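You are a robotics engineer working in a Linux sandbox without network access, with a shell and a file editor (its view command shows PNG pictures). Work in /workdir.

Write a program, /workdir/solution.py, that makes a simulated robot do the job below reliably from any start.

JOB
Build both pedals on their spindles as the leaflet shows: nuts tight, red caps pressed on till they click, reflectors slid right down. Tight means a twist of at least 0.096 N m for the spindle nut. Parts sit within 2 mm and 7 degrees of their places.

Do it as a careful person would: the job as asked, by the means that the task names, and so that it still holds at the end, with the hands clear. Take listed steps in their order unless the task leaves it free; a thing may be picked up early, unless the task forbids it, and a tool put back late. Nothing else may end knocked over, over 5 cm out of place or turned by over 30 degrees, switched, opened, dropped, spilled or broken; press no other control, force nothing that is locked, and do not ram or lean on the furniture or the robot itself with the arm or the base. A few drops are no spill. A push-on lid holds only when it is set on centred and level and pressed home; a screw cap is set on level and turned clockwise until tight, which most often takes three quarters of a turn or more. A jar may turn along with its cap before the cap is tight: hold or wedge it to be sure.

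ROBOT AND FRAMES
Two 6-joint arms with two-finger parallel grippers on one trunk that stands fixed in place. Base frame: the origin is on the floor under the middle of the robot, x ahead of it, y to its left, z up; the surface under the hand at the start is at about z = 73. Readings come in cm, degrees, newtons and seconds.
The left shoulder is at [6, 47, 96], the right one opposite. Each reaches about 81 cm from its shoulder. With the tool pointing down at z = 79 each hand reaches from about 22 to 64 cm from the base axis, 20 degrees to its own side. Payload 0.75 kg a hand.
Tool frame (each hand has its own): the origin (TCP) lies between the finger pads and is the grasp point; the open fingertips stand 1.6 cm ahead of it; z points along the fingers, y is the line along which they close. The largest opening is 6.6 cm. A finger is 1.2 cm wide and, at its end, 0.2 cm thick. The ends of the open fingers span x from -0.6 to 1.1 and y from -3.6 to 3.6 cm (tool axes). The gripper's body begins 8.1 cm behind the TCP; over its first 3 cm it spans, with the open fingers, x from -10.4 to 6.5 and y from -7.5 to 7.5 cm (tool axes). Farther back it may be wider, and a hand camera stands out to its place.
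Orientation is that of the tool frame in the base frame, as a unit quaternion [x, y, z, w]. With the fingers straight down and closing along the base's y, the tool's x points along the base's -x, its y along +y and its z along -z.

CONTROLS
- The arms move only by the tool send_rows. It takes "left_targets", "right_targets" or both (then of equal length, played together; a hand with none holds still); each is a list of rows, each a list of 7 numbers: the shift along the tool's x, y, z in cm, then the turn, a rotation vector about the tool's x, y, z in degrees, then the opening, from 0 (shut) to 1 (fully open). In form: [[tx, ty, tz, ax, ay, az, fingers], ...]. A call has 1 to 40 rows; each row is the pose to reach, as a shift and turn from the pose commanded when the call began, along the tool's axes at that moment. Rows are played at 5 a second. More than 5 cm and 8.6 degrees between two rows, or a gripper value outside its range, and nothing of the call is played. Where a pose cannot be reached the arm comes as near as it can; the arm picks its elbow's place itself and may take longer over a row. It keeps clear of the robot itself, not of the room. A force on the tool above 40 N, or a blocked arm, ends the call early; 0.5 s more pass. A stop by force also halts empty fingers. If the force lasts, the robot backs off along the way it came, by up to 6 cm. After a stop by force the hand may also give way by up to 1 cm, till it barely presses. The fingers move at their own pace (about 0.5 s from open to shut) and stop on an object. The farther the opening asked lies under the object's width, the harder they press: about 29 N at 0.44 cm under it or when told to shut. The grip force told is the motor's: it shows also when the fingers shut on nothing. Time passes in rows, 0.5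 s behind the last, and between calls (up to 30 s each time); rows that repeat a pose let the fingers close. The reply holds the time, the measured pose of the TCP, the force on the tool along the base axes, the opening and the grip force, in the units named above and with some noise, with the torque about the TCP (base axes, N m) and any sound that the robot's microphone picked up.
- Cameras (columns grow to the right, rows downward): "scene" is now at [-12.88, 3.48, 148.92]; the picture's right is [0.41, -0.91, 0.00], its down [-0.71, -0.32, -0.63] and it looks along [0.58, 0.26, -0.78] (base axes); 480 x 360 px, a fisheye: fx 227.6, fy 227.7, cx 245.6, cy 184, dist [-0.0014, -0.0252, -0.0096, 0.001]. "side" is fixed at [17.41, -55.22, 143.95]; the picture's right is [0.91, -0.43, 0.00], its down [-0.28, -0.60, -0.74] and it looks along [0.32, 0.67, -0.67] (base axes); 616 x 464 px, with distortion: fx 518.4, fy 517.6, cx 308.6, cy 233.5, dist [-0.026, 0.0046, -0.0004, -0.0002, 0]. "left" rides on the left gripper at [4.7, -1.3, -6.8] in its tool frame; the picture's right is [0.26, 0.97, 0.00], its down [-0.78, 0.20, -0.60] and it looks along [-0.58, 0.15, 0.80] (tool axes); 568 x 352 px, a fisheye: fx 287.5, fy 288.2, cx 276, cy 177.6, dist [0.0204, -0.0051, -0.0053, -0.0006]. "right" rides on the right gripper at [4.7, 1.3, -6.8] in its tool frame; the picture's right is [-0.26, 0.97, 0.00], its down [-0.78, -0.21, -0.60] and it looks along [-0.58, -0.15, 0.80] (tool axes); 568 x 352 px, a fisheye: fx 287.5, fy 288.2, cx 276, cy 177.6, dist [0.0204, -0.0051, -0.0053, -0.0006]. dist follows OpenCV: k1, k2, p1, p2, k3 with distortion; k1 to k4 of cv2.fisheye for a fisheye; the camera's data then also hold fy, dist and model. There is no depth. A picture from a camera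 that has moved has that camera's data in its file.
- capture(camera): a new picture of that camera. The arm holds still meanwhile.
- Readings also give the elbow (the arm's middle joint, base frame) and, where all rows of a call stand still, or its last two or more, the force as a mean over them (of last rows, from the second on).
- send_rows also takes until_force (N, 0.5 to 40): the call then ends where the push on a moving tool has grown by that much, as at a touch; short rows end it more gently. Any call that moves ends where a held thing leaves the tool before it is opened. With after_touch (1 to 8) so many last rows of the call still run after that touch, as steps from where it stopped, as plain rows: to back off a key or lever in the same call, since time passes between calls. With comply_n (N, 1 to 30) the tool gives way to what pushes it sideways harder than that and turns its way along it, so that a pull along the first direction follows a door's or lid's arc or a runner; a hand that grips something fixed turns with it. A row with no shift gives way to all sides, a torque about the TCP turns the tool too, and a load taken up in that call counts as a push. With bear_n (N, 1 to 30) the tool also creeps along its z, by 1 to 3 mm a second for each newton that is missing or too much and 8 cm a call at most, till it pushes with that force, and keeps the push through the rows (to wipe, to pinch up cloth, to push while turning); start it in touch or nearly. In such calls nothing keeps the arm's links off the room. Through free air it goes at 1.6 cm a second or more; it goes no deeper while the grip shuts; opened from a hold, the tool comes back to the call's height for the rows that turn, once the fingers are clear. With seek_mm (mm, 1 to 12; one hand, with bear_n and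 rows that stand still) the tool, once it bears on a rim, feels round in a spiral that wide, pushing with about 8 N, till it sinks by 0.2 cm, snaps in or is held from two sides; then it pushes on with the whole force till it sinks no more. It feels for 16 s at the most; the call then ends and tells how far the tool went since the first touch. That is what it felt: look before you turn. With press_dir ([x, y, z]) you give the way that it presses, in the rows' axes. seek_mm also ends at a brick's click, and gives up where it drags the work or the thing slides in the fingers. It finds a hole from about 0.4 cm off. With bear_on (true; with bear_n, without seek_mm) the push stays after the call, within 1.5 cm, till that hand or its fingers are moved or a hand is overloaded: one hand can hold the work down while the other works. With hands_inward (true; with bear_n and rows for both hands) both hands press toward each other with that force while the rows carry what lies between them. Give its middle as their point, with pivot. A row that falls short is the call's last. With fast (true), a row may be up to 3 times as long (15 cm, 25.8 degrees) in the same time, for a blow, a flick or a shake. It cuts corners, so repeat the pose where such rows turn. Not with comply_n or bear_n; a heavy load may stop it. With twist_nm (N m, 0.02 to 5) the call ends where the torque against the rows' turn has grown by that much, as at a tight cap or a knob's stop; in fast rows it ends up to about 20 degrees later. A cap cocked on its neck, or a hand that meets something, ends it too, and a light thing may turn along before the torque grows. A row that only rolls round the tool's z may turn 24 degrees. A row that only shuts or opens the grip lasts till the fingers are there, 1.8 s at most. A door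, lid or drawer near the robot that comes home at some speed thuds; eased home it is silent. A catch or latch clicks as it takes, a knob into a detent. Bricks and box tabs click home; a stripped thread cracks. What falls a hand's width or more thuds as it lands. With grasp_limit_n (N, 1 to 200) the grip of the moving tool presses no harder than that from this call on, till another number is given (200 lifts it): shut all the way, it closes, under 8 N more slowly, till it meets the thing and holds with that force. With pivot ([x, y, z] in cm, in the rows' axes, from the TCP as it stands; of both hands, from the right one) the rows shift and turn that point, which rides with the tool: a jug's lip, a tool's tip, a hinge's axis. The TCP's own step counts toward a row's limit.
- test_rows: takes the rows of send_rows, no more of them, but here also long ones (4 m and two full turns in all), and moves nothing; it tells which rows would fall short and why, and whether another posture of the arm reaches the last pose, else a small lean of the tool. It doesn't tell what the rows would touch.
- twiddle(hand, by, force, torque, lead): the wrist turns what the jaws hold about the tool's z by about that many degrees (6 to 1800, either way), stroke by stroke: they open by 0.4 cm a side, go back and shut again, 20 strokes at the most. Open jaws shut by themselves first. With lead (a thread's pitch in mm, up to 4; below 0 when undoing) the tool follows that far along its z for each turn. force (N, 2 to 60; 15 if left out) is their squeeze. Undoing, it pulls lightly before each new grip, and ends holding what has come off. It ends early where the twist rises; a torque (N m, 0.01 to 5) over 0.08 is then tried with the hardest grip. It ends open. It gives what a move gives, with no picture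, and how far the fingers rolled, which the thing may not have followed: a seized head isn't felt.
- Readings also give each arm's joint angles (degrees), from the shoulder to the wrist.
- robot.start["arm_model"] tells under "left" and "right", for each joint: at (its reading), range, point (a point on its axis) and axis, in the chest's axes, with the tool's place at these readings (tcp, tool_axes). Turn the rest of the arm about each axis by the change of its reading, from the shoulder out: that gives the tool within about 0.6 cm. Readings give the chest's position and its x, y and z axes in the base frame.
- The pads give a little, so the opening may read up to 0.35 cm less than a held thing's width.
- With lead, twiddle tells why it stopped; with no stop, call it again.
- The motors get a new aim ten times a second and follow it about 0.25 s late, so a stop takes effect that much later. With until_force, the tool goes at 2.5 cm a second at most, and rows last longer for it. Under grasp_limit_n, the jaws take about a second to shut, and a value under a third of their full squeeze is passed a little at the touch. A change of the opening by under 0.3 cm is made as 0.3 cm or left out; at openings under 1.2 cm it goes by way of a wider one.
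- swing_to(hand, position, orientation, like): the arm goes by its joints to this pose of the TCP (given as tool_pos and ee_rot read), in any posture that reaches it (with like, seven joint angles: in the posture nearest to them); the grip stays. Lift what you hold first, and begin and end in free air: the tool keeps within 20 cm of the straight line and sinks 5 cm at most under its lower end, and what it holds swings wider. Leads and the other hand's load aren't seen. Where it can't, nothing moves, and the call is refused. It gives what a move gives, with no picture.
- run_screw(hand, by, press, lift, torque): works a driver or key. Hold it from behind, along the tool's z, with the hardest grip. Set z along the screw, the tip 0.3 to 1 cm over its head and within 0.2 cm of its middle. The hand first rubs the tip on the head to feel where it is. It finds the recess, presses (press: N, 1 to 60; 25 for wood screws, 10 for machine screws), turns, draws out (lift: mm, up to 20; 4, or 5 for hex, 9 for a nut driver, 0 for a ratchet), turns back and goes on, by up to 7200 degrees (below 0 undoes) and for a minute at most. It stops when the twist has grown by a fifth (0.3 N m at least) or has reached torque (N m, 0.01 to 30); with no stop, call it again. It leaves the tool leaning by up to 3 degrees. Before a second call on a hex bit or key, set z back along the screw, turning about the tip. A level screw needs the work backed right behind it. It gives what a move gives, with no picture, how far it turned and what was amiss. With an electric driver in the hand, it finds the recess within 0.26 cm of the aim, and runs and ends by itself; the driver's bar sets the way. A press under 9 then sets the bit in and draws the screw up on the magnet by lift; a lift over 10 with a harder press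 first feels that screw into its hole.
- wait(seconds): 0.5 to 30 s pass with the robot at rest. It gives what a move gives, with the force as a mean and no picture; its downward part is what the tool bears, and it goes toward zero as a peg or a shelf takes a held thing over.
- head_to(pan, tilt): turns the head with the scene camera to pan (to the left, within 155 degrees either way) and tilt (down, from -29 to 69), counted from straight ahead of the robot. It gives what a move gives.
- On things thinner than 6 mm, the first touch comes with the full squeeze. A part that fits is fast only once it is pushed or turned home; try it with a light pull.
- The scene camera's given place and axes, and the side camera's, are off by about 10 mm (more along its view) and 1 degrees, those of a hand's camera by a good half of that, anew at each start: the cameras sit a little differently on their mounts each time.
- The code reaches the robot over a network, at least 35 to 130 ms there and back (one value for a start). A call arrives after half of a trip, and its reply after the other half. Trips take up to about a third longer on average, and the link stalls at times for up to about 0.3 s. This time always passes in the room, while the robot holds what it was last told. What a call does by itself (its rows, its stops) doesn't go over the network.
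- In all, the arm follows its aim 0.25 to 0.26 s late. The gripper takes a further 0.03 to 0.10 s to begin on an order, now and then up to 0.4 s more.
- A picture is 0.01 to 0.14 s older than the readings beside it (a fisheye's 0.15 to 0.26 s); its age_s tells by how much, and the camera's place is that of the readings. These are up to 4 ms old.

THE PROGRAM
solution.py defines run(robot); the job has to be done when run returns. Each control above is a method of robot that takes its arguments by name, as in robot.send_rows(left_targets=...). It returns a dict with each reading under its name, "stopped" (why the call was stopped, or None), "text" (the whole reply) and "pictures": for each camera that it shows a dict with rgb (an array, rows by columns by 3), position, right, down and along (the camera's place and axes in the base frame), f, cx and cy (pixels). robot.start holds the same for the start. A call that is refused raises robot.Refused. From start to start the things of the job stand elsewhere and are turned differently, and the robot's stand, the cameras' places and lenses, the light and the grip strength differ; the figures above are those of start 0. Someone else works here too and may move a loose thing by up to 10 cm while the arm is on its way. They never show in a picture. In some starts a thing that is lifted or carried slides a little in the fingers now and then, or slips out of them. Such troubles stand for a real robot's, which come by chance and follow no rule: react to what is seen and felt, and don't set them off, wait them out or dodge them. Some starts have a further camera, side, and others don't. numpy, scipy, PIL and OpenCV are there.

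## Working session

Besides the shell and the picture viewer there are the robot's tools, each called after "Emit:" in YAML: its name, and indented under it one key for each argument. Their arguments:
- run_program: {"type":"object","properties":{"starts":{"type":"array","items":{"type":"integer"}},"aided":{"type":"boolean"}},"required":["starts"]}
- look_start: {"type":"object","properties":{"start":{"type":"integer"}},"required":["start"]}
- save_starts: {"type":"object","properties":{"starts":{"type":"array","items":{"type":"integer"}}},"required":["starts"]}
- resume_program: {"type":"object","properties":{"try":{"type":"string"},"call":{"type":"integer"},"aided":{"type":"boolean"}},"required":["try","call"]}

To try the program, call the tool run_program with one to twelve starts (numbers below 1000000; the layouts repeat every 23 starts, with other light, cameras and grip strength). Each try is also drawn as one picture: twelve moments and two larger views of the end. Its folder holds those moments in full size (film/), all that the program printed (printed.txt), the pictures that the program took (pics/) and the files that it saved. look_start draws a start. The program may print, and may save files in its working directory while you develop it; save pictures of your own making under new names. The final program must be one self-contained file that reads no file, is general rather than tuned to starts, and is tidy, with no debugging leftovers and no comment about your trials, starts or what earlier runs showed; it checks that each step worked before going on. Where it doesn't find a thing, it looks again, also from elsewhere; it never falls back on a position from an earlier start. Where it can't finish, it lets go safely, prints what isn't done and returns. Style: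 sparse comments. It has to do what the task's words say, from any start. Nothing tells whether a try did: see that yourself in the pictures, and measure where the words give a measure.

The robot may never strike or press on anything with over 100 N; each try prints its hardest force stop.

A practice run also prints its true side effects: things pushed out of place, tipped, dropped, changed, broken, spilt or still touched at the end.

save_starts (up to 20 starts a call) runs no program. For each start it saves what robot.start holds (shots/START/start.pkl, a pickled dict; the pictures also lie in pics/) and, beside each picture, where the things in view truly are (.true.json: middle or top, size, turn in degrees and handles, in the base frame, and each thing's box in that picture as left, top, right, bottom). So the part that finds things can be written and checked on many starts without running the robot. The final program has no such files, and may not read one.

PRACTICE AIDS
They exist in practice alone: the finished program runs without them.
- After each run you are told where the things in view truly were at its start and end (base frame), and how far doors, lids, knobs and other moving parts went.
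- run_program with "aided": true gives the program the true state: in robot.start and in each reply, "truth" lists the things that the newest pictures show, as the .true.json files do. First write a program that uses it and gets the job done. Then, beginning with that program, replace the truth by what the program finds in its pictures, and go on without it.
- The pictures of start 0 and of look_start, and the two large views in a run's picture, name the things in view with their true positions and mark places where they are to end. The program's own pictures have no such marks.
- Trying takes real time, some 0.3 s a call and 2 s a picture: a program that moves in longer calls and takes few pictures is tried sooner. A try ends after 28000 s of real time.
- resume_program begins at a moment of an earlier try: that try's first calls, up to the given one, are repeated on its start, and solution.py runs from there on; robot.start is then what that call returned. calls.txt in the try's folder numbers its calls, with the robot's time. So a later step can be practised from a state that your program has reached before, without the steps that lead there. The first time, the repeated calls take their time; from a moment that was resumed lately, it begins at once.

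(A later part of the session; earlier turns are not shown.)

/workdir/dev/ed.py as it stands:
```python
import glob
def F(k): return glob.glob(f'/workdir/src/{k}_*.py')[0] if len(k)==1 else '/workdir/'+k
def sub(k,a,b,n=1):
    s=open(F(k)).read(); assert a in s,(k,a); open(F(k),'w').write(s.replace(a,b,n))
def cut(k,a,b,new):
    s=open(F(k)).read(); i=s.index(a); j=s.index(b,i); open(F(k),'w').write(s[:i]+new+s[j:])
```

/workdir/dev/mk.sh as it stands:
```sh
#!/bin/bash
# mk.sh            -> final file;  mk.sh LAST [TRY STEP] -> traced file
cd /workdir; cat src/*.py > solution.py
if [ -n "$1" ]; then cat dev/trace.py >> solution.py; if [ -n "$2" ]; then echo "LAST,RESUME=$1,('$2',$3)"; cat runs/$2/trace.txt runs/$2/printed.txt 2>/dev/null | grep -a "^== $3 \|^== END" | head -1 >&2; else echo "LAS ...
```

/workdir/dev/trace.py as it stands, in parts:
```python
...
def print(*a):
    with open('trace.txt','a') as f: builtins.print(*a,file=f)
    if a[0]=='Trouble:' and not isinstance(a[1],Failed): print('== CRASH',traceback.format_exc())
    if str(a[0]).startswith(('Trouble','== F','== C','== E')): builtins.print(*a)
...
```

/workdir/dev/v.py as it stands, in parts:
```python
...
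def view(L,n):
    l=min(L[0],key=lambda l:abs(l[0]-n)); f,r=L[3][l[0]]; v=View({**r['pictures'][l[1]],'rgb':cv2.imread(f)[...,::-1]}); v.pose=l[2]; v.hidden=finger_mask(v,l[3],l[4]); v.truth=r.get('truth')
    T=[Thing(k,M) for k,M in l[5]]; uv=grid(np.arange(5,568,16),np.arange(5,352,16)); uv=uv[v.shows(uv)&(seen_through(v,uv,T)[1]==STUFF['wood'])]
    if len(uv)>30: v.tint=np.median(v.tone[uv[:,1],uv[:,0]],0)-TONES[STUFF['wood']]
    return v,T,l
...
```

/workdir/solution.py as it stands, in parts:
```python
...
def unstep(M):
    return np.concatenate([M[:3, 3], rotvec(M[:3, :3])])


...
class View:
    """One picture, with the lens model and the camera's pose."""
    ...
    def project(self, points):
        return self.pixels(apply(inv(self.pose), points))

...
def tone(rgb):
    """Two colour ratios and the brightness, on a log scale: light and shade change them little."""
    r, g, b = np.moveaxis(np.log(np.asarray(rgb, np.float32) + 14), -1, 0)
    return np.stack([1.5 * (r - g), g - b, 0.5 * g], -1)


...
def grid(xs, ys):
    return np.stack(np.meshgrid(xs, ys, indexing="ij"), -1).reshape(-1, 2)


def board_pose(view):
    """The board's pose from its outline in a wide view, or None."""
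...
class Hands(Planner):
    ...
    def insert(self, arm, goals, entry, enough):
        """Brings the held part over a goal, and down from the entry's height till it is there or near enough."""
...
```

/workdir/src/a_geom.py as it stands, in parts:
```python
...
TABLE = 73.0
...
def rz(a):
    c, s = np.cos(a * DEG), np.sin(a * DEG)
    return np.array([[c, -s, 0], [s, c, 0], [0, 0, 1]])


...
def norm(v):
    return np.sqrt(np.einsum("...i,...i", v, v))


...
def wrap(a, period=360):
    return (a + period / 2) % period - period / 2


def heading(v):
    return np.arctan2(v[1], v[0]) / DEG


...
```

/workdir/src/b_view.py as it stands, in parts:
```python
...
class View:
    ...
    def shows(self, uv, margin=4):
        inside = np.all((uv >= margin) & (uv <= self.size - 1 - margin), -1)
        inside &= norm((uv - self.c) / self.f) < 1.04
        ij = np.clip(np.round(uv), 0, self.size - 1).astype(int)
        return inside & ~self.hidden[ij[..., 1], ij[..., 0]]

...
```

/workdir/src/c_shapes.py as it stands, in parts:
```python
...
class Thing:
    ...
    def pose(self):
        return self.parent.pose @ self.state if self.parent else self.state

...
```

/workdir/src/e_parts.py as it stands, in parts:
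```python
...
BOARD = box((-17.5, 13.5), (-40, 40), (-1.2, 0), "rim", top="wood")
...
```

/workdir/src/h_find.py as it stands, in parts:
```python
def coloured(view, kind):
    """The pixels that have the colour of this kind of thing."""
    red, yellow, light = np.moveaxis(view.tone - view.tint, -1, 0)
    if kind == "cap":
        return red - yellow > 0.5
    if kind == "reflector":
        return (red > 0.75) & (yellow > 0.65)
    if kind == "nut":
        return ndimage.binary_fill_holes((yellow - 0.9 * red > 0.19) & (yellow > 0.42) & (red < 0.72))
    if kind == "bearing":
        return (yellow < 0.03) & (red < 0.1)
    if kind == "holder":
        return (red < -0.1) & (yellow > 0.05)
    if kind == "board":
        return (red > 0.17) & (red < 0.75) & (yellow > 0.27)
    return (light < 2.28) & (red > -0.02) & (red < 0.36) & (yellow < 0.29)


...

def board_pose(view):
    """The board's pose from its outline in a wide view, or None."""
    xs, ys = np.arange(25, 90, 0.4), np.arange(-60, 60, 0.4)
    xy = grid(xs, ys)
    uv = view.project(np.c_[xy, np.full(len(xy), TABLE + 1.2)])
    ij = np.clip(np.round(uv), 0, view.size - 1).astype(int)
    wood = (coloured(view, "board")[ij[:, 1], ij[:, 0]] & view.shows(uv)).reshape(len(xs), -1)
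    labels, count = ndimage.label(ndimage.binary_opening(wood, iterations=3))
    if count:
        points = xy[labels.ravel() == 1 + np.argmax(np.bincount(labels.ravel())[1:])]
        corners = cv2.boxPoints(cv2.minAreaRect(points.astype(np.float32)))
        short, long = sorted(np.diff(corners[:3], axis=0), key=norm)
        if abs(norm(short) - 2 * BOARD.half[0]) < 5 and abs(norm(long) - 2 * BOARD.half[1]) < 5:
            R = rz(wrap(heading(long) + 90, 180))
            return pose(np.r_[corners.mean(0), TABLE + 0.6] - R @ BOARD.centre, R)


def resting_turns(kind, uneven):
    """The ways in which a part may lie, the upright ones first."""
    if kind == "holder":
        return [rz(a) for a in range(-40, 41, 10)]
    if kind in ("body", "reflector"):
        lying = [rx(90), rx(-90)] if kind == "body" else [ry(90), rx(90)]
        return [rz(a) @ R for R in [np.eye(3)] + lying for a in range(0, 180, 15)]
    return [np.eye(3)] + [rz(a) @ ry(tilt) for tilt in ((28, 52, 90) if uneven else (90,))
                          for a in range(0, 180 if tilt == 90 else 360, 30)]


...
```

View /tmp/a.png

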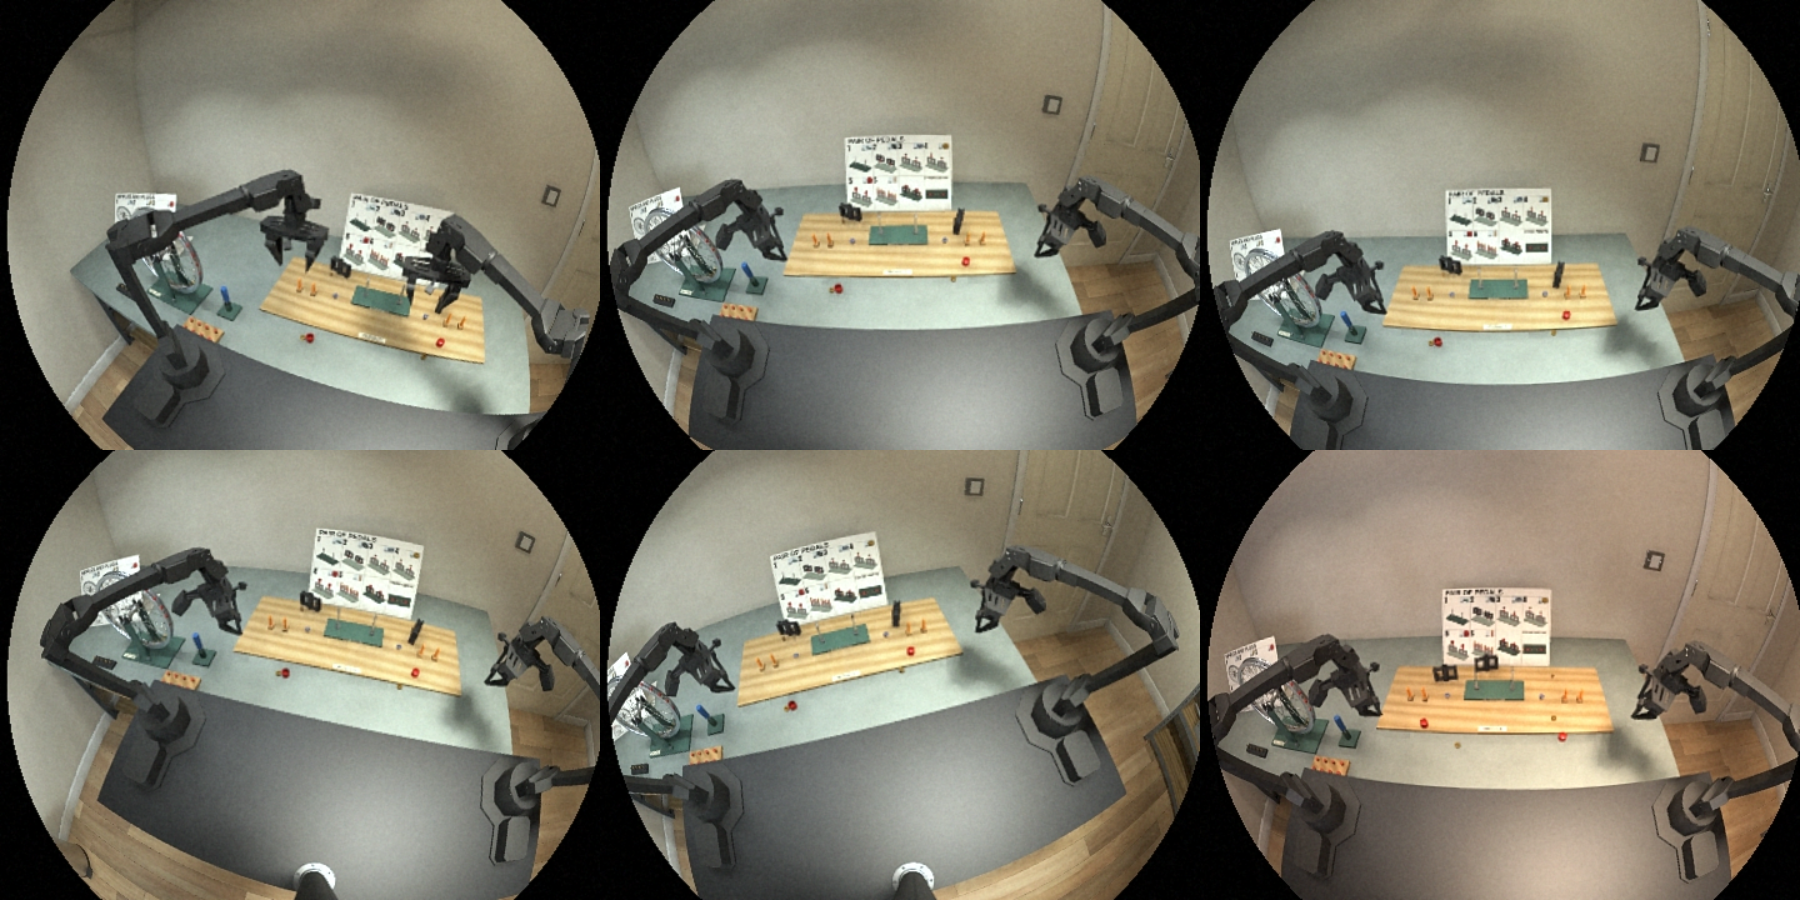

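```bash
cd /workdir; cat runs/054_start111/pics/008_scene.json | head -c 900; echo; cat > dev/b1.py <<'E'
import sys,json,glob,cv2,numpy as np
sys.path.insert(0,'/workdir')
from solution import *
def load(f):
    d=json.load(open(f[:-4]+'.json')); d['rgb']=cv2.imread(f)[...,::-1]; return View(d)
if __name__=='__main__':
  np.set_printoptions(precision=2,suppress=True,linewidth=200)
  fs=sorted(glob.glob('/workdir/runs/05[034]*/pics/008_scene.png'))+sorted(glob.glob('/workdir/shots/*/pics/000_scene.png'))
  for f in fs:
    v=load(f)
    def t(xs,ys,z):
        xy=grid(xs,ys); uv=v.project(np.c_[xy,np.full(len(xy),z)]).round().astype(int); return v.tone[uv[:,1],uv[:,0]]
    w=np.vstack([t(np.arange(44,52,.5),np.arange(-30,30,.5),74.2)]); b=t(np.arange(27,34,.5),np.arange(-25,25,.5),73)
    M=board_pose(v)
    print(f.split('/')[3],'wood',np.percentile(w[:,0],[25,50,90]),np.percentile(w[:,1],[25,50,90]),np.median(w[:,2]).round(2),'table',np.median(b,0),None if M is None else unstep(M)[[0,1,5]])
E
python dev/b1.py
```

```text
{"position": [-11.49, 0.02, 149.85], "right": [0.0025, -1.0, 0.0], "down": [-0.7056, -0.0017, -0.7086], "along": [0.7086, 0.0017, -0.7056], "f": 227.6, "cx": 245.6, "cy": 184.0, "fy": 227.7, "dist": [-0.0014, -0.0252, -0.0096, 0.001], "model": "fisheye", "age_s": 0.204}
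050_start26 wood [0.29 0.3  0.35] [0.35 0.36 0.41] 2.61 table [0.01 0.1  2.64] [55.6  4.6  0. ]
050_start27 wood [0.22 0.24 0.28] [0.35 0.36 0.4 ] 2.66 table [-0.04  0.1   2.67] [57.69  2.61  1.43]
050_start31 wood [0.35 0.37 0.4 ] [0.39 0.41 0.45] 2.6 table [0.06 0.14 2.61] [60.8  4.2  0. ]
050_start35 wood [0.27 0.29 0.33] [0.35 0.37 0.41] 2.65 table [0.01 0.11 2.66] [58.88  5.26  0.74]
050_start36 wood [0.27 0.28 0.32] [0.35 0.36 0.4 ] 2.64 table [-0.02  0.1   2.66] [57.   5.8  0. ]
050_start38 wood [0.28 0.31 0.34] [0.33 0.35 0.39] 2.62 table [0.01 0.09 2.61] [59.05 -5.39 -1.91]
050_start40 wood [0.27 0.29 0.33] [0.35 0.37 0.41] 2.61 table [-0.01  0.1   2.61] [59.09 -7.61 -0.74]
053_start100 wood [0.21 0.26 0.31] [0.36 0.38 0.42] 2.7 table [-0.    0.13  2.71] [57.    2.25 -1.01]
053_start101 wood [0.25 0.28 0.32] [0.31 0.32 0.36] 2.67 table [0.01 0.07 2.68] [59.2  5.6  0. ]
053_start102 wood [0.25 0.28 0.33] [0.28 0.3  0.34] 2.68 table [0.01 0.05 2.68] [59.6 -8.6  0. ]
053_start103 wood [0.31 0.34 0.39] [0.41 0.43 0.48] 2.63 table [0.07 0.19 2.66] [62.76  6.3  -1.05]
053_start104 wood [0.28 0.29 0.33] [0.31 0.33 0.36] 2.61 table [-0.01  0.06  2.61] [57.64  2.16 -0.67]
053_start105 wood [0.27 0.29 0.32] [0.36 0.38 0.42] 2.65 table [-0.01  0.12  2.66] [59.6  3.   0. ]
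054_start106 wood [0.18 0.25 0.34] [0.39 0.41 0.46] 2.71 table [0.05 0.15 2.73] [58.94 -5.86 -1.04]
054_start107 wood [0.28 0.3  0.32] [0.37 0.39 0.44] 2.61 table [-0.01  0.12  2.61] [60.37 -5.26  0.98]
054_start108 wood [0.24 0.27 0.32] [0.29 0.31 0.34] 2.65 table [0.01 0.07 2.68] [57.2  4.8  0. ]
054_start109 wood [0.4  0.42 0.46] [0.4  0.42 0.46] 2.62 table [0.13 0.15 2.63] [58.26 -5.19 -0.31]
054_start110 wood [0.23 0.29 0.38] [0.38 0.4  0.44] 2.7 table [0.07 0.14 2.72] [57.86  4.8  -0.85]
054_start111 wood [0.11 0.14 0.2 ] [0.29 0.31 0.35] 2.73 table [-0.11  0.07  2.74] None
054_start112 wood [0.32 0.35 0.4 ] [0.37 0.39 0.43] 2.66 table [0.08 0.14 2.68] [54.97  4.87  0.84]
054_start113 wood [0.27 0.29 0.32] [0.35 0.37 0.4 ] 2.6 table [-0.02  0.09  2.62] [58.  -6.6  0. ]
054_start114 wood [0.26 0.27 0.31] [0.34 0.36 0.4 ] 2.66 table [-0.03  0.09  2.68] [56.2  4.2  0. ]
0 wood [0.24 0.29 0.32] [0.34 0.36 0.39] 2.69 table [-0.    0.1   2.64] [57. -1.  0.]
1 wood [0.03 0.11 0.33] [0.35 0.38 0.42] 2.76 table [0.08 0.14 2.72] None
10 wood [0.28 0.3  0.33] [0.34 0.35 0.39] 2.65 table [0.01 0.1  2.66] [60.2  -6.17 -0.37]
11 wood [0.31 0.38 0.52] [0.42 0.45 0.48] 2.67 table [0.21 0.2  2.66] [59.87  4.51  0.6 ]
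12 wood [0.28 0.3  0.33] [0.35 0.37 0.4 ] 2.62 table [-0.01  0.1   2.66] [60.5   4.73  1.59]
13 wood [0.33 0.35 0.38] [0.39 0.4  0.44] 2.52 table [0.05 0.13 2.49] [58.   4.6  0. ]
14 wood [0.34 0.36 0.4 ] [0.36 0.38 0.42] 2.57 table [0.07 0.12 2.53] [56.6 -3.2  0. ]
15 wood [0.31 0.34 0.38] [0.36 0.38 0.42] 2.64 table [0.07 0.13 2.62] [58.85 -4.79  0.9 ]
16 wood [0.21 0.24 0.27] [0.33 0.34 0.38] 2.65 table [-0.05  0.09  2.67] [57.2  3.2  0. ]
17 wood [0.32 0.34 0.37] [0.37 0.39 0.43] 2.63 table [0.05 0.12 2.6 ] [55.94 -5.35 -0.71]
18 wood [0.3  0.32 0.35] [0.36 0.38 0.43] 2.55 table [0.   0.12 2.56] [54.98  3.01 -1.51]
19 wood [0.22 0.25 0.29] [0.31 0.33 0.37] 2.69 table [-0.05  0.07  2.69] [59.8  3.2  0. ]
2 wood [0.24 0.27 0.3 ] [0.33 0.35 0.38] 2.67 table [-0.02  0.09  2.63] [58.2  5.8  0. ]
20 wood [0.38 0.4  0.43] [0.41 0.42 0.46] 2.48 table [0.08 0.15 2.49] [57.24  5.21  1.3 ]
21 wood [0.34 0.36 0.39] [0.39 0.4  0.44] 2.56 table [0.05 0.13 2.56] [57.21 -6.45 -1.18]
22 wood [0.22 0.24 0.26] [0.32 0.34 0.37] 2.62 table [-0.08  0.06  2.59] [57.57  5.69  2.01]
23 wood [0.36 0.38 0.41] [0.4  0.41 0.46] 2.57 table [0.07 0.14 2.54] [56.53  0.45  1.55]
24 wood [0.31 0.33 0.36] [0.39 0.41 0.45] 2.64 table [0.03 0.14 2.63] [57.82 -5.09 -0.64]
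25 wood [0.31 0.33 0.36] [0.36 0.38 0.42] 2.57 table [0.03 0.1  2.56] [59.   5.2  0. ]
26 wood [0.3  0.31 0.34] [0.35 0.37 0.41] 2.6 table [0.01 0.1  2.56] [56.2  4.2  0. ]
27 wood [0.24 0.26 0.29] [0.36 0.37 0.4 ] 2.63 table [-0.04  0.1   2.63] [56.42  2.62  2.15]
28 wood [0.23 0.24 0.27] [0.3  0.31 0.35] 2.64 table [-0.06  0.05  2.64] [57.4 -2.2  0. ]
29 wood [0.32 0.34 0.38] [0.35 0.37 0.41] 2.62 table [0.03 0.11 2.64] [57.52 -2.43 -0.77]
3 wood [0.25 0.27 0.3 ] [0.35 0.37 0.4 ] 2.54 table [-0.05  0.09  2.56] [57.91  4.14  0.94]
30 wood [0.23 0.25 0.29] [0.3  0.32 0.37] 2.62 table [-0.06  0.06  2.56] [60.  -0.4  0. ]
31 wood [0.35 0.37 0.41] [0.39 0.41 0.45] 2.57 table [0.06 0.14 2.57] [61.2  3.6  0. ]
32 wood [0.22 0.26 0.31] [0.34 0.36 0.4 ] 2.68 table [-0.01  0.12  2.7 ] [58.43  4.82  0.39]
33 wood [0.16 0.22 0.27] [0.3  0.33 0.37] 2.69 table [-0.04  0.09  2.7 ] None
34 wood [0.31 0.34 0.37] [0.37 0.39 0.43] 2.64 table [0.04 0.12 2.63] [57.6   5.85 -0.55]
35 wood [0.28 0.3  0.34] [0.35 0.37 0.41] 2.61 table [0.01 0.11 2.64] [58.47  5.64  0.73]
36 wood [0.28 0.29 0.32] [0.36 0.37 0.4 ] 2.61 table [-0.01  0.1   2.6 ] [57.15  5.42  0.45]
37 wood [0.23 0.25 0.28] [0.33 0.35 0.39] 2.64 table [-0.04  0.1   2.63] [57.45 -4.55  1.13]
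38 wood [0.3  0.31 0.34] [0.34 0.36 0.39] 2.58 table [0.01 0.09 2.55] [59.95 -4.6  -1.47]
39 wood [0.31 0.32 0.36] [0.37 0.39 0.43] 2.6 table [0.02 0.11 2.58] [55.53  4.34  1.12]
4 wood [0.37 0.38 0.42] [0.4  0.42 0.46] 2.5 table [0.07 0.15 2.44] [57.41  4.33  0.42]
5 wood [0.33 0.36 0.39] [0.4  0.41 0.45] 2.65 table [0.06 0.15 2.6 ] [56.94 -0.6  -0.46]
6 wood [0.22 0.3  0.35] [0.35 0.38 0.42] 2.66 table [0.01 0.12 2.66] [61.71 -1.75  1.41]
7 wood [0.32 0.34 0.37] [0.35 0.37 0.41] 2.59 table [0.02 0.09 2.62] [57.89 -0.51 -1.41]
8 wood [0.2  0.23 0.26] [0.32 0.33 0.37] 2.67 table [-0.09  0.06  2.65] [56.85  3.06  1.52]
9 wood [0.35 0.37 0.4 ] [0.4  0.42 0.46] 2.6 table [0.06 0.15 2.62] [56.73  4.85 -0.69]
```

Emit:
save_starts:
  starts: [200,201,202,203,204,205,206,207,208,209,210,211,212,213,214,215,216,217,218,219]

```text
shots/200: start.pkl, pics/000_scene.true.json, pics/000_right.true.json, pics/000_left.true.json, pics/000_side.true.json
shots/201: start.pkl, pics/000_scene.true.json, pics/000_right.true.json, pics/000_left.true.json, pics/000_side.true.json
shots/202: start.pkl, pics/000_scene.true.json, pics/000_right.true.json, pics/000_left.true.json, pics/000_side.true.json
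shots/203: start.pkl, pics/000_scene.true.json, pics/000_right.true.json, pics/000_left.true.json, pics/000_side.true.json
shots/204: start.pkl, pics/000_scene.true.json, pics/000_right.true.json, pics/000_left.true.json, pics/000_side.true.json
shots/205: start.pkl, pics/000_scene.true.json, pics/000_right.true.json, pics/000_left.true.json, pics/000_side.true.json
shots/206: start.pkl, pics/000_scene.true.json, pics/000_right.true.json, pics/000_left.true.json, pics/000_side.true.json
shots/207: start.pkl, pics/000_scene.true.json, pics/000_right.true.json, pics/000_left.true.json, pics/000_side.true.json
shots/208: start.pkl, pics/000_scene.true.json, pics/000_right.true.json, pics/000_left.true.json, pics/000_side.true.json
shots/209: start.pkl, pics/000_scene.true.json, pics/000_right.true.json, pics/000_left.true.json, pics/000_side.true.json
shots/210: start.pkl, pics/000_scene.true.json, pics/000_right.true.json, pics/000_left.true.json, pics/000_side.true.json
shots/211: start.pkl, pics/000_scene.true.json, pics/000_right.true.json, pics/000_left.true.json, pics/000_side.true.json
shots/212: start.pkl, pics/000_scene.true.json, pics/000_right.true.json, pics/000_left.true.json, pics/000_side.true.json
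shots/213: start.pkl, pics/000_scene.true.json, pics/000_right.true.json, pics/000_left.true.json, pics/000_side.true.json
shots/214: start.pkl, pics/000_scene.true.json, pics/000_right.true.json, pics/000_left.true.json, pics/000_side.true.json
shots/215: start.pkl, pics/000_scene.true.json, pics/000_right.true.json, pics/000_left.true.json, pics/000_side.true.json
shots/216: start.pkl, pics/000_scene.true.json, pics/000_right.true.json, pics/000_left.true.json, pics/000_side.true.json
shots/217: start.pkl, pics/000_scene.true.json, pics/000_right.true.json, pics/000_left.true.json, pics/000_side.true.json
shots/218: start.pkl, pics/000_scene.true.json, pics/000_right.true.json, pics/000_left.true.json, pics/000_side.true.json
shots/219: start.pkl, pics/000_scene.true.json, pics/000_right.true.json, pics/000_left.true.json, pics/000_side.true.json
```

Emit:
save_starts:
  starts: [220,221,222,223,224,225,226,227,228,229,230,231,232,233,234,235,236,237,238,239]

```text
shots/220: start.pkl, pics/000_scene.true.json, pics/000_right.true.json, pics/000_left.true.json, pics/000_side.true.json
shots/221: start.pkl, pics/000_scene.true.json, pics/000_right.true.json, pics/000_left.true.json, pics/000_side.true.json
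shots/222: start.pkl, pics/000_scene.true.json, pics/000_right.true.json, pics/000_left.true.json, pics/000_side.true.json
shots/223: start.pkl, pics/000_scene.true.json, pics/000_right.true.json, pics/000_left.true.json, pics/000_side.true.json
shots/224: start.pkl, pics/000_scene.true.json, pics/000_right.true.json, pics/000_left.true.json, pics/000_side.true.json
shots/225: start.pkl, pics/000_scene.true.json, pics/000_right.true.json, pics/000_left.true.json, pics/000_side.true.json
shots/226: start.pkl, pics/000_scene.true.json, pics/000_right.true.json, pics/000_left.true.json, pics/000_side.true.json
shots/227: start.pkl, pics/000_scene.true.json, pics/000_right.true.json, pics/000_left.true.json, pics/000_side.true.json
shots/228: start.pkl, pics/000_scene.true.json, pics/000_right.true.json, pics/000_left.true.json, pics/000_side.true.json
shots/229: start.pkl, pics/000_scene.true.json, pics/000_right.true.json, pics/000_left.true.json, pics/000_side.true.json
shots/230: start.pkl, pics/000_scene.true.json, pics/000_right.true.json, pics/000_left.true.json, pics/000_side.true.json
shots/231: start.pkl, pics/000_scene.true.json, pics/000_right.true.json, pics/000_left.true.json, pics/000_side.true.json
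shots/232: start.pkl, pics/000_scene.true.json, pics/000_right.true.json, pics/000_left.true.json, pics/000_side.true.json
shots/233: start.pkl, pics/000_scene.true.json, pics/000_right.true.json, pics/000_left.true.json, pics/000_side.true.json
shots/234: start.pkl, pics/000_scene.true.json, pics/000_right.true.json, pics/000_left.true.json, pics/000_side.true.json
shots/235: start.pkl, pics/000_scene.true.json, pics/000_right.true.json, pics/000_left.true.json, pics/000_side.true.json
shots/236: start.pkl, pics/000_scene.true.json, pics/000_right.true.json, pics/000_left.true.json, pics/000_side.true.json
shots/237: start.pkl, pics/000_scene.true.json, pics/000_right.true.json, pics/000_left.true.json, pics/000_side.true.json
shots/238: start.pkl, pics/000_scene.true.json, pics/000_right.true.json, pics/000_left.true.json, pics/000_side.true.json
shots/239: start.pkl, pics/000_scene.true.json, pics/000_right.true.json, pics/000_left.true.json, pics/000_side.true.json
```

Emit:
save_starts:
  starts: [240,241,242,243,244,245,246,247,248,249,250,251,252,253,254,255,256,257,258,259]

```text
shots/240: start.pkl, pics/000_scene.true.json, pics/000_right.true.json, pics/000_left.true.json, pics/000_side.true.json
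shots/241: start.pkl, pics/000_scene.true.json, pics/000_right.true.json, pics/000_left.true.json, pics/000_side.true.json
shots/242: start.pkl, pics/000_scene.true.json, pics/000_right.true.json, pics/000_left.true.json, pics/000_side.true.json
shots/243: start.pkl, pics/000_scene.true.json, pics/000_right.true.json, pics/000_left.true.json, pics/000_side.true.json
shots/244: start.pkl, pics/000_scene.true.json, pics/000_right.true.json, pics/000_left.true.json, pics/000_side.true.json
shots/245: start.pkl, pics/000_scene.true.json, pics/000_right.true.json, pics/000_left.true.json, pics/000_side.true.json
shots/246: start.pkl, pics/000_scene.true.json, pics/000_right.true.json, pics/000_left.true.json, pics/000_side.true.json
shots/247: start.pkl, pics/000_scene.true.json, pics/000_right.true.json, pics/000_left.true.json, pics/000_side.true.json
shots/248: start.pkl, pics/000_scene.true.json, pics/000_right.true.json, pics/000_left.true.json, pics/000_side.true.json
shots/249: start.pkl, pics/000_scene.true.json, pics/000_right.true.json, pics/000_left.true.json, pics/000_side.true.json
shots/250: start.pkl, pics/000_scene.true.json, pics/000_right.true.json, pics/000_left.true.json, pics/000_side.true.json
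shots/251: start.pkl, pics/000_scene.true.json, pics/000_right.true.json, pics/000_left.true.json, pics/000_side.true.json
shots/252: start.pkl, pics/000_scene.true.json, pics/000_right.true.json, pics/000_left.true.json, pics/000_side.true.json
shots/253: start.pkl, pics/000_scene.true.json, pics/000_right.true.json, pics/000_left.true.json, pics/000_side.true.json
shots/254: start.pkl, pics/000_scene.true.json, pics/000_right.true.json, pics/000_left.true.json, pics/000_side.true.json
shots/255: start.pkl, pics/000_scene.true.json, pics/000_right.true.json, pics/000_left.true.json, pics/000_side.true.json
shots/256: start.pkl, pics/000_scene.true.json, pics/000_right.true.json, pics/000_left.true.json, pics/000_side.true.json
shots/257: start.pkl, pics/000_scene.true.json, pics/000_right.true.json, pics/000_left.true.json, pics/000_side.true.json
shots/258: start.pkl, pics/000_scene.true.json, pics/000_right.true.json, pics/000_left.true.json, pics/000_side.true.json
shots/259: start.pkl, pics/000_scene.true.json, pics/000_right.true.json, pics/000_left.true.json, pics/000_side.true.json
```

```bash
cd /workdir; cp -r src old/src_054; cd dev; python - <<'E'
from ed import *
sub('h','''    if kind == "board":
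        return (red > 0.17) & (red < 0.75) & (yellow > 0.27)
''','')
cut('h','def board_pose(view):','def resting_turns','''def board_pose(view):
    """The board's pose from the yellowish patch that comes nearest to its size in a wide view, or None."""
    xs, ys = np.arange(25, 90, 0.4), np.arange(-60, 60, 0.4)
    xy = grid(xs, ys)
    uv = view.project(np.c_[xy, np.full(len(xy), TABLE + 1.2)])
    ij = np.clip(np.round(uv), 0, view.size - 1).astype(int)
    yellow = np.where(view.shows(uv), view.tone[ij[:, 1], ij[:, 0], 1], -1).reshape(len(xs), -1)
    best = 6, None
    for limit in np.arange(0.06, 0.45, 0.02):
        labels, count = ndimage.label(ndimage.binary_opening(yellow > limit, iterations=3))
        if count:
            points = xy[labels.ravel() == 1 + np.argmax(np.bincount(labels.ravel())[1:])]
            corners = cv2.boxPoints(cv2.minAreaRect(points.astype(np.float32)))
            sides = np.array(sorted(np.diff(corners[:3], axis=0), key=norm))
            misfit, R = norm(norm(sides) - 2 * BOARD.half[:2]), rz(wrap(heading(sides[1]) + 90, 180))
            if misfit < best[0]:
                best = misfit, pose(np.r_[corners.mean(0), TABLE + 0.6] - R @ BOARD.centre, R)
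    return best[1]


''')
E
cd ..; dev/mk.sh; sed -n 20,50p src/h_find.py; grep -n '"board"' src/*.py; cat > dev/b2.py <<'E'
from b1 import *
np.set_printoptions(precision=2,suppress=True,linewidth=200)
fs=sorted(glob.glob('/workdir/runs/05[034]*/pics/008_scene.png'))+sorted(glob.glob('/workdir/runs/054_start111/pics/01[024]_scene.png'))+sorted(glob.glob('/workdir/shots/*/pics/000_scene.png'))
E=[]
for f in fs:
    v=load(f); M=board_pose(v)
    if M is None: print(f,'None'); continue
    x=unstep(M)[[0,1,5]]; y=min([4.5,-5.5,-0.5],key=lambda y:abs(y-x[1])); e=x-[58.5,y,0]; E.append(e)
    if norm(e[:2])>4 or abs(e[2])>2.5: print(f,e)
E=np.array(E); print(len(E),E.mean(0),E.std(0),np.abs(E).max(0))
E
cd dev; python b2.py
```

```text
def grid(xs, ys):
    return np.stack(np.meshgrid(xs, ys, indexing="ij"), -1).reshape(-1, 2)


def board_pose(view):
    """The board's pose from the yellowish patch that comes nearest to its size in a wide view, or None."""
    xs, ys = np.arange(25, 90, 0.4), np.arange(-60, 60, 0.4)
    xy = grid(xs, ys)
    uv = view.project(np.c_[xy, np.full(len(xy), TABLE + 1.2)])
    ij = np.clip(np.round(uv), 0, view.size - 1).astype(int)
    yellow = np.where(view.shows(uv), view.tone[ij[:, 1], ij[:, 0], 1], -1).reshape(len(xs), -1)
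    best = 6, None
    for limit in np.arange(0.06, 0.45, 0.02):
        labels, count = ndimage.label(ndimage.binary_opening(yellow > limit, iterations=3))
        if count:
            points = xy[labels.ravel() == 1 + np.argmax(np.bincount(labels.ravel())[1:])]
            corners = cv2.boxPoints(cv2.minAreaRect(points.astype(np.float32)))
            sides = np.array(sorted(np.diff(corners[:3], axis=0), key=norm))
            misfit, R = norm(norm(sides) - 2 * BOARD.half[:2]), rz(wrap(heading(sides[1]) + 90, 180))
            if misfit < best[0]:
                best = misfit, pose(np.r_[corners.mean(0), TABLE + 0.6] - R @ BOARD.centre, R)
    return best[1]


def resting_turns(kind, uneven):
    """The ways in which a part may lie, the upright ones first."""
    if kind == "holder":
        return [rz(a) for a in range(-40, 41, 10)]
    if kind in ("body", "reflector"):
        lying = [rx(90), rx(-90)] if kind == "body" else [ry(90), rx(90)]
src/e_parts.py:42:    "board": board_model(),
src/i_bench.py:88:            if view.support.get(thing, 1) < (0.85 if thing is arm.held else GOOD) and thing.kind != "board":
src/l_job.py:26:        self.board = self.new("board", None, M, (1.5, 1.5, 0.001, 0.001, 0.001, 2))
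/workdir/runs/053_start103/pics/008_scene.png [ 3.82  1.86 -0.76]
/workdir/shots/203/pics/000_scene.png [-2.75  3.88 -0.32]
/workdir/shots/217/pics/000_scene.png [-2.6  -0.37  3.47]
/workdir/shots/227/pics/000_scene.png [-3.83  1.34  0.56]
/workdir/shots/242/pics/000_scene.png [ 1.64 -0.64  2.68]
/workdir/shots/246/pics/000_scene.png [4.34 2.52 0.81]
/workdir/shots/252/pics/000_scene.png [-3.36 -2.27 -1.25]
125 [-0.41  0.02  0.24] [1.69 1.37 0.98] [4.34 3.88 3.47]
```

```bash
cd /workdir/dev; cat > b3.py <<'E'
from b1 import *
import os
np.set_printoptions(precision=2,suppress=True,linewidth=200)
R=[]
for f in sorted(glob.glob('/workdir/shots/*/pics/000_[lr]*.png'))+sorted(glob.glob('/workdir/runs/05[34]*/pics/000_[lr]*.png')):
    v=load(f); s=f.split('/')[3]; s=int(s.split('start')[-1])
    xy=grid(np.arange(26,36,.25),np.arange(-35,35,.25)); uv=v.project(np.c_[xy,np.full(len(xy),73)]); uv=uv[v.shows(uv)].round().astype(int)
    t=v.tone[uv[:,1],uv[:,0]]; t=t[t[:,2]>2.3]
    tb=np.median(t,0) if len(t)>50 else np.full(3,np.nan)
    T=v.tone.reshape(-1,3); w=T[(T[:,1]>tb[1]+0.15)&(T[:,2]>2.4)]
    wd=np.median(w,0) if len(w)>200 else np.full(3,np.nan)
    g=v.rgb[...,1]; noise=np.median(np.abs(g-cv2.GaussianBlur(g,(0,0),1.2))[uv[:,1],uv[:,0]]) if len(uv) else np.nan
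    a=cv2.GaussianBlur(g,(0,0),0.6); b=cv2.GaussianBlur(g,(0,0),2.5)
    ga=np.hypot(*np.gradient(a)); gb=np.hypot(*np.gradient(b)); sharp=np.percentile(ga,99.7)/np.percentile(gb,99.7)
    clip=np.mean(v.rgb[...,0].ravel()[(T[:,1]>tb[1]+0.15)&(T[:,2]>2.4)]>250) if len(w)>200 else np.nan
    R.append([s,'left' in f,*tb,*wd,noise,sharp,clip])
R=np.array(R,float); np.save('/tmp/cams.npy',R)
names='t_red t_yel t_light w_red w_yel w_light noise sharp clip'.split()
for i,n in enumerate(names):
    r=R[~np.isnan(R[:,i+2])]; o=np.argsort(r[:,i+2]); f=lambda k:f"{int(r[k,0])}{'L' if r[k,1] else 'R'}:{r[k,i+2]:.2f}"
    print(n,len(r),'med %.2f'%np.median(r[:,i+2]),'| low',*[f(k) for k in o[:6]],'| high',*[f(k) for k in o[::-1][:6]])
E
python b3.py 2>/dev/null
```

```text
t_red 199 med 0.01 | low 102R:-0.13 244L:-0.13 207R:-0.13 0L:-0.12 202R:-0.11 207L:-0.10 | high 257R:0.17 9R:0.14 255R:0.12 233L:0.10 244R:0.09 226L:0.09
t_yel 199 med 0.11 | low 217R:0.02 102R:0.03 259L:0.03 217L:0.04 28L:0.04 101L:0.04 | high 257R:0.20 103R:0.19 9R:0.19 249L:0.18 218R:0.17 106R:0.17
t_light 199 med 2.57 | low 224R:2.42 248R:2.46 238L:2.47 24R:2.49 233L:2.49 20R:2.49 | high 222L:2.75 222R:2.74 33R:2.73 100L:2.73 215L:2.72 252R:2.71
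w_red 199 med 0.31 | low 222L:0.09 207R:0.16 102R:0.16 252R:0.16 0L:0.17 244L:0.17 | high 257R:0.47 9R:0.43 255R:0.42 233L:0.40 226L:0.39 244R:0.39
w_yel 199 med 0.37 | low 102R:0.28 217R:0.28 217L:0.29 108R:0.29 28L:0.30 259L:0.30 | high 257R:0.46 9R:0.45 249L:0.45 103R:0.45 218R:0.43 226L:0.42
w_light 199 med 2.59 | low 229L:2.50 17L:2.50 238L:2.50 21L:2.50 223L:2.50 248R:2.50 | high 222L:2.76 252R:2.74 222R:2.73 0R:2.72 254R:2.72 33R:2.71
noise 210 med 0.68 | low 114R:0.07 203L:0.13 209L:0.34 210L:0.36 219R:0.40 251L:0.40 | high 27L:1.57 215L:1.44 6R:1.39 11R:1.39 13L:1.38 258L:1.38
sharp 230 med 2.43 | low 207R:1.89 19L:1.90 222R:1.91 218L:1.91 27L:1.94 104R:1.94 | high 253L:2.96 233L:2.96 254L:2.92 22L:2.90 259L:2.89 222L:2.89
clip 199 med 0.00 | low 0L:0.00 1L:0.00 11R:0.00 10L:0.00 14R:0.00 15R:0.00 | high 222L:0.88 252R:0.79 222R:0.72 0R:0.67 33R:0.65 254R:0.65
```

```bash
cd /workdir; cat dev/trace.py | head -90; for r in 053_start101 054_start109 054_start110; do echo $r; ls runs/$r/pics | grep png | wc -l; done
```

```text
# ---- practice only ----
import sys, pickle, time, os, traceback
np.set_printoptions(precision=2, suppress=True, linewidth=200)
_KIND={'pedal body':'body','pedal bearing':'bearing','spindle nut':'nut','dust cap':'cap','amber reflector':'reflector','pedal holder':'holder'}
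_HT={'body':7,'bearing':.6,'nut':.9,'cap':2.2,'reflector':5.6}
class Spy:
    def __init__(s,robot): s.r=robot; s.start=robot.start; s.Refused=robot.Refused; s.truth=robot.start.get('truth'); s.n=0; s.replies=[]; s.looks=[]
    def __getattr__(s,name):
        def f(**k):
            s.n+=1; r=getattr(s.r,name)(**k)
            if r.get('truth') is not None: s.truth=r['truth']
            extra=[l for l in r.get('text','').split('\n') if l and not l.startswith(('time','left_','right_','chest','head','stops so far')) and 'joints allow' not in l]
            if extra and name!='capture': print(s.n,'   #',name,[e[:110] for e in extra])
            s.replies.append((s.n,name,{**r,'pictures':{c:{a:b for a,b in p.items() if a!='rgb'} for c,p in (r.get('pictures') or {}).items()}}))
            return r
        return f
class _P(pickle.Pickler):
    def persistent_id(s,o):
        if isinstance(o,type) and globals().get(o.__name__) is o: return ('g',o.__name__)
        if isinstance(o,Spy): return ('robot',0)
        if isinstance(o,Model): return ('m',next(k for k,m in MODELS.items() if m is o))
class _U(pickle.Unpickler):
    def persistent_load(s,p): return globals()[p[1]] if p[0]=='g' else MODELS[p[1]] if p[0]=='m' else s.robot
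def _rel(job,t):
    M=inv(job.holder.pose)@t.pose
    return '%s%s t%s y%.0f'%(t.kind[:3],M[:3,3],(M[:2,2]/DEG).round(0) if M[2,2]>.9 else round(angle(M[:3,2],EZ)),heading(M[:,0]))
def _true(job,t):
    T=job.robot.truth or []; H=[x for x in T if x['name']=='pedal holder']; L=[x for x in T if _KIND.get(x['name'])==t.kind]
    if not L or t.kind=='holder': return ''
    c=apply(t.pose,(0,0,_HT[t.kind]/2)); x=min(L,key=lambda x:norm(x['centre']-c))
    if H: job.true_holder=pose(np.r_[H[0]['centre'][:2],74.2],rz(wrap(H[0]['yaw']+90,180)))
    d=apply(inv(job.holder.pose),c)-apply(inv(getattr(job,'true_holder',job.holder.pose)),x['centre'])
    return ' [err%s T%s z%.1f Y%.0f]'%(d.round(1),x['tilt'],x['foot_top_z'][0]-74.2,x['yaw'])
def _hook(cls,name,after=None,before=None):
    f=getattr(cls,name)
    def g(s,*a,**k):
        if before: print(s.robot.n,name,before(s,*a))
        r=f(s,*a,**k)
        if after: print(s.robot.n,' ',name,after(s,r,*a))
        return r
    setattr(cls,name,g)
def _look(s,v,arm):
    s.robot.looks.append((s.robot.n,arm.name,v.pose,arm.camera.state,arm.width,[(t.kind,t.pose) for t in s.things],[v.support.get(t) for t in s.things]))
    t=arm.held or getattr(s,'focus',None); sup=lambda t:'%.2f'%v.support[t] if t in v.support else '-'
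    return '%s b%s h%s '%(arm.name[0],sup(s.board),sup(s.holder))+('%s %s%s'%(sup(t),_rel(s,t),_true(s,t)) if t else '')+(' in%s'%t.state[:3,3] if arm.held else '')+''.join(' LOW:%s%.2f'%(x.kind,u) for x,u in v.support.items() if u<GOOD and x is not t)
def _focus(s,p): s.focus=p; return _rel(s,p)
_hook(Job,'look',_look)
_hook(Job,'calibrate',lambda s,r,arm:(r,unstep(inv(arm.lens)@arm.camera.state)))
_hook(Job,'recover',lambda s,r,v:[_rel(s,t)+_true(s,t) for t in s.loose() if t.kind not in STANDS]+['LOST '+t.kind for t in s.lost])
_hook(Job,'pick',None,lambda s,p,arm,M,f,o:(_focus(s,p),arm.name,'tilt %.0f az %.0f flip %d open %.1f'%(angle(M[:3,2],-EZ),heading(M[:,1])-90,M[2,0]>0,o)))
_hook(Job,'attach',lambda s,r,arm,p:arm.width)
_hook(Job,'sink',lambda s,r,arm,g,fl,o=(0,0):'%.2f off%s at%s F%s'%(r[-1,2],np.array(o),(arm.held.at-g.at)[:2],arm.force))
_hook(Job,'approach',None,lambda s,arm,g,p,h,o:_focus(s,p))
_hook(Job,'take_holder',None,lambda s,*a:_focus(s,s.holder))
_hook(Job,'leave_holder',lambda s,r:(unstep(inv(s.home.pose)@s.holder.pose),[(x['centre'],x['yaw']) for x in s.robot.truth or [] if x['name']=='pedal holder']))
_hook(Job,'stroke',lambda s,r,arm,c:'%.3f q%.0f %.2f w%.2f g%.0f'%(r,arm.q[5],arm.twist,arm.width,arm.grip))
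_hook(Job,'lose',None,lambda s,t:t.kind)
_rd=Arm.read
def _read(s,r): _rd(s,r); s.reply=r; s.force=np.array(r[s.name+'_force'])
Arm.read=_read
_n=Arm.nudge
_play=play; _MOVES=[]
def play(commands,**o):
    before={a:(a.q,a.command,a.lead) for a in commands}
    try: _play(commands,**o)
    finally:
        for a in commands: _MOVES.append((a.robot.n,a.name,*before[a],np.array(commands[a]),a.q,sys._getframe(1).f_code.co_name,sys._getframe(2).f_code.co_name,np.r_[a.force,a.reply[a.name+'_moment']]))
def _nudge(s,M,point,load=None):
    _n(s,M,point,load)
    if load is not None and not s.held: print(s.robot.n,'    push',(apply(s.pose,point)-apply(M,point))[:2],'z %.2f'%(apply(s.pose,point)[2]-74.2),s.force)
Arm.nudge=_nudge
FAULTS={}   # (kind, nth handling) -> (where, args)
_count={}
def _fault(job,arm,where):
    p=arm.held; key=(p.kind,_count.get(p.kind,0)); f=FAULTS.get(key)
    if f and f[0]==where:
        del FAULTS[key]; print('== FAULT',key,f,job.robot.n); return f
def _drop(job,arm):
    arm.opening=min(arm.width+1.5,6.6); _play({arm:[arm.command]*5}); arm.opening=0
    _play({arm:[arm.command]*5}); raise Stopped('forced drop')
_att=Job.attach
def _attach(s,arm,p): _count[p.kind]=_count.get(p.kind,0)+1; _att(s,arm,p)
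Job.attach=_attach
_carry=Job.carry
def _carry2(s,arm,goals,rise):
    f=_fault(s,arm,'mid')
    if f:
        goal=up(s.placing(arm,arm.held,arm.held.state,goals,rise)[1],rise); legs=s.route(arm,goal); arm.follow(legs[0])
053_start101
188
054_start109
193
054_start110
182
```

```bash
cd /workdir; cp solution.py old/final_055_board.py; dev/mk.sh 17; tail -3 solution.py
```

```text
    except Exception: print('== CRASH',traceback.format_exc())
    finally: pickle.dump(_MOVES,open('moves.pkl','wb')); pickle.dump((robot.looks,robot.replies,{**start,'pictures':{c:dict(p) for c,p in start['pictures'].items()}}),open('log.pkl','wb'))
LAST,RESUME=17,None
```

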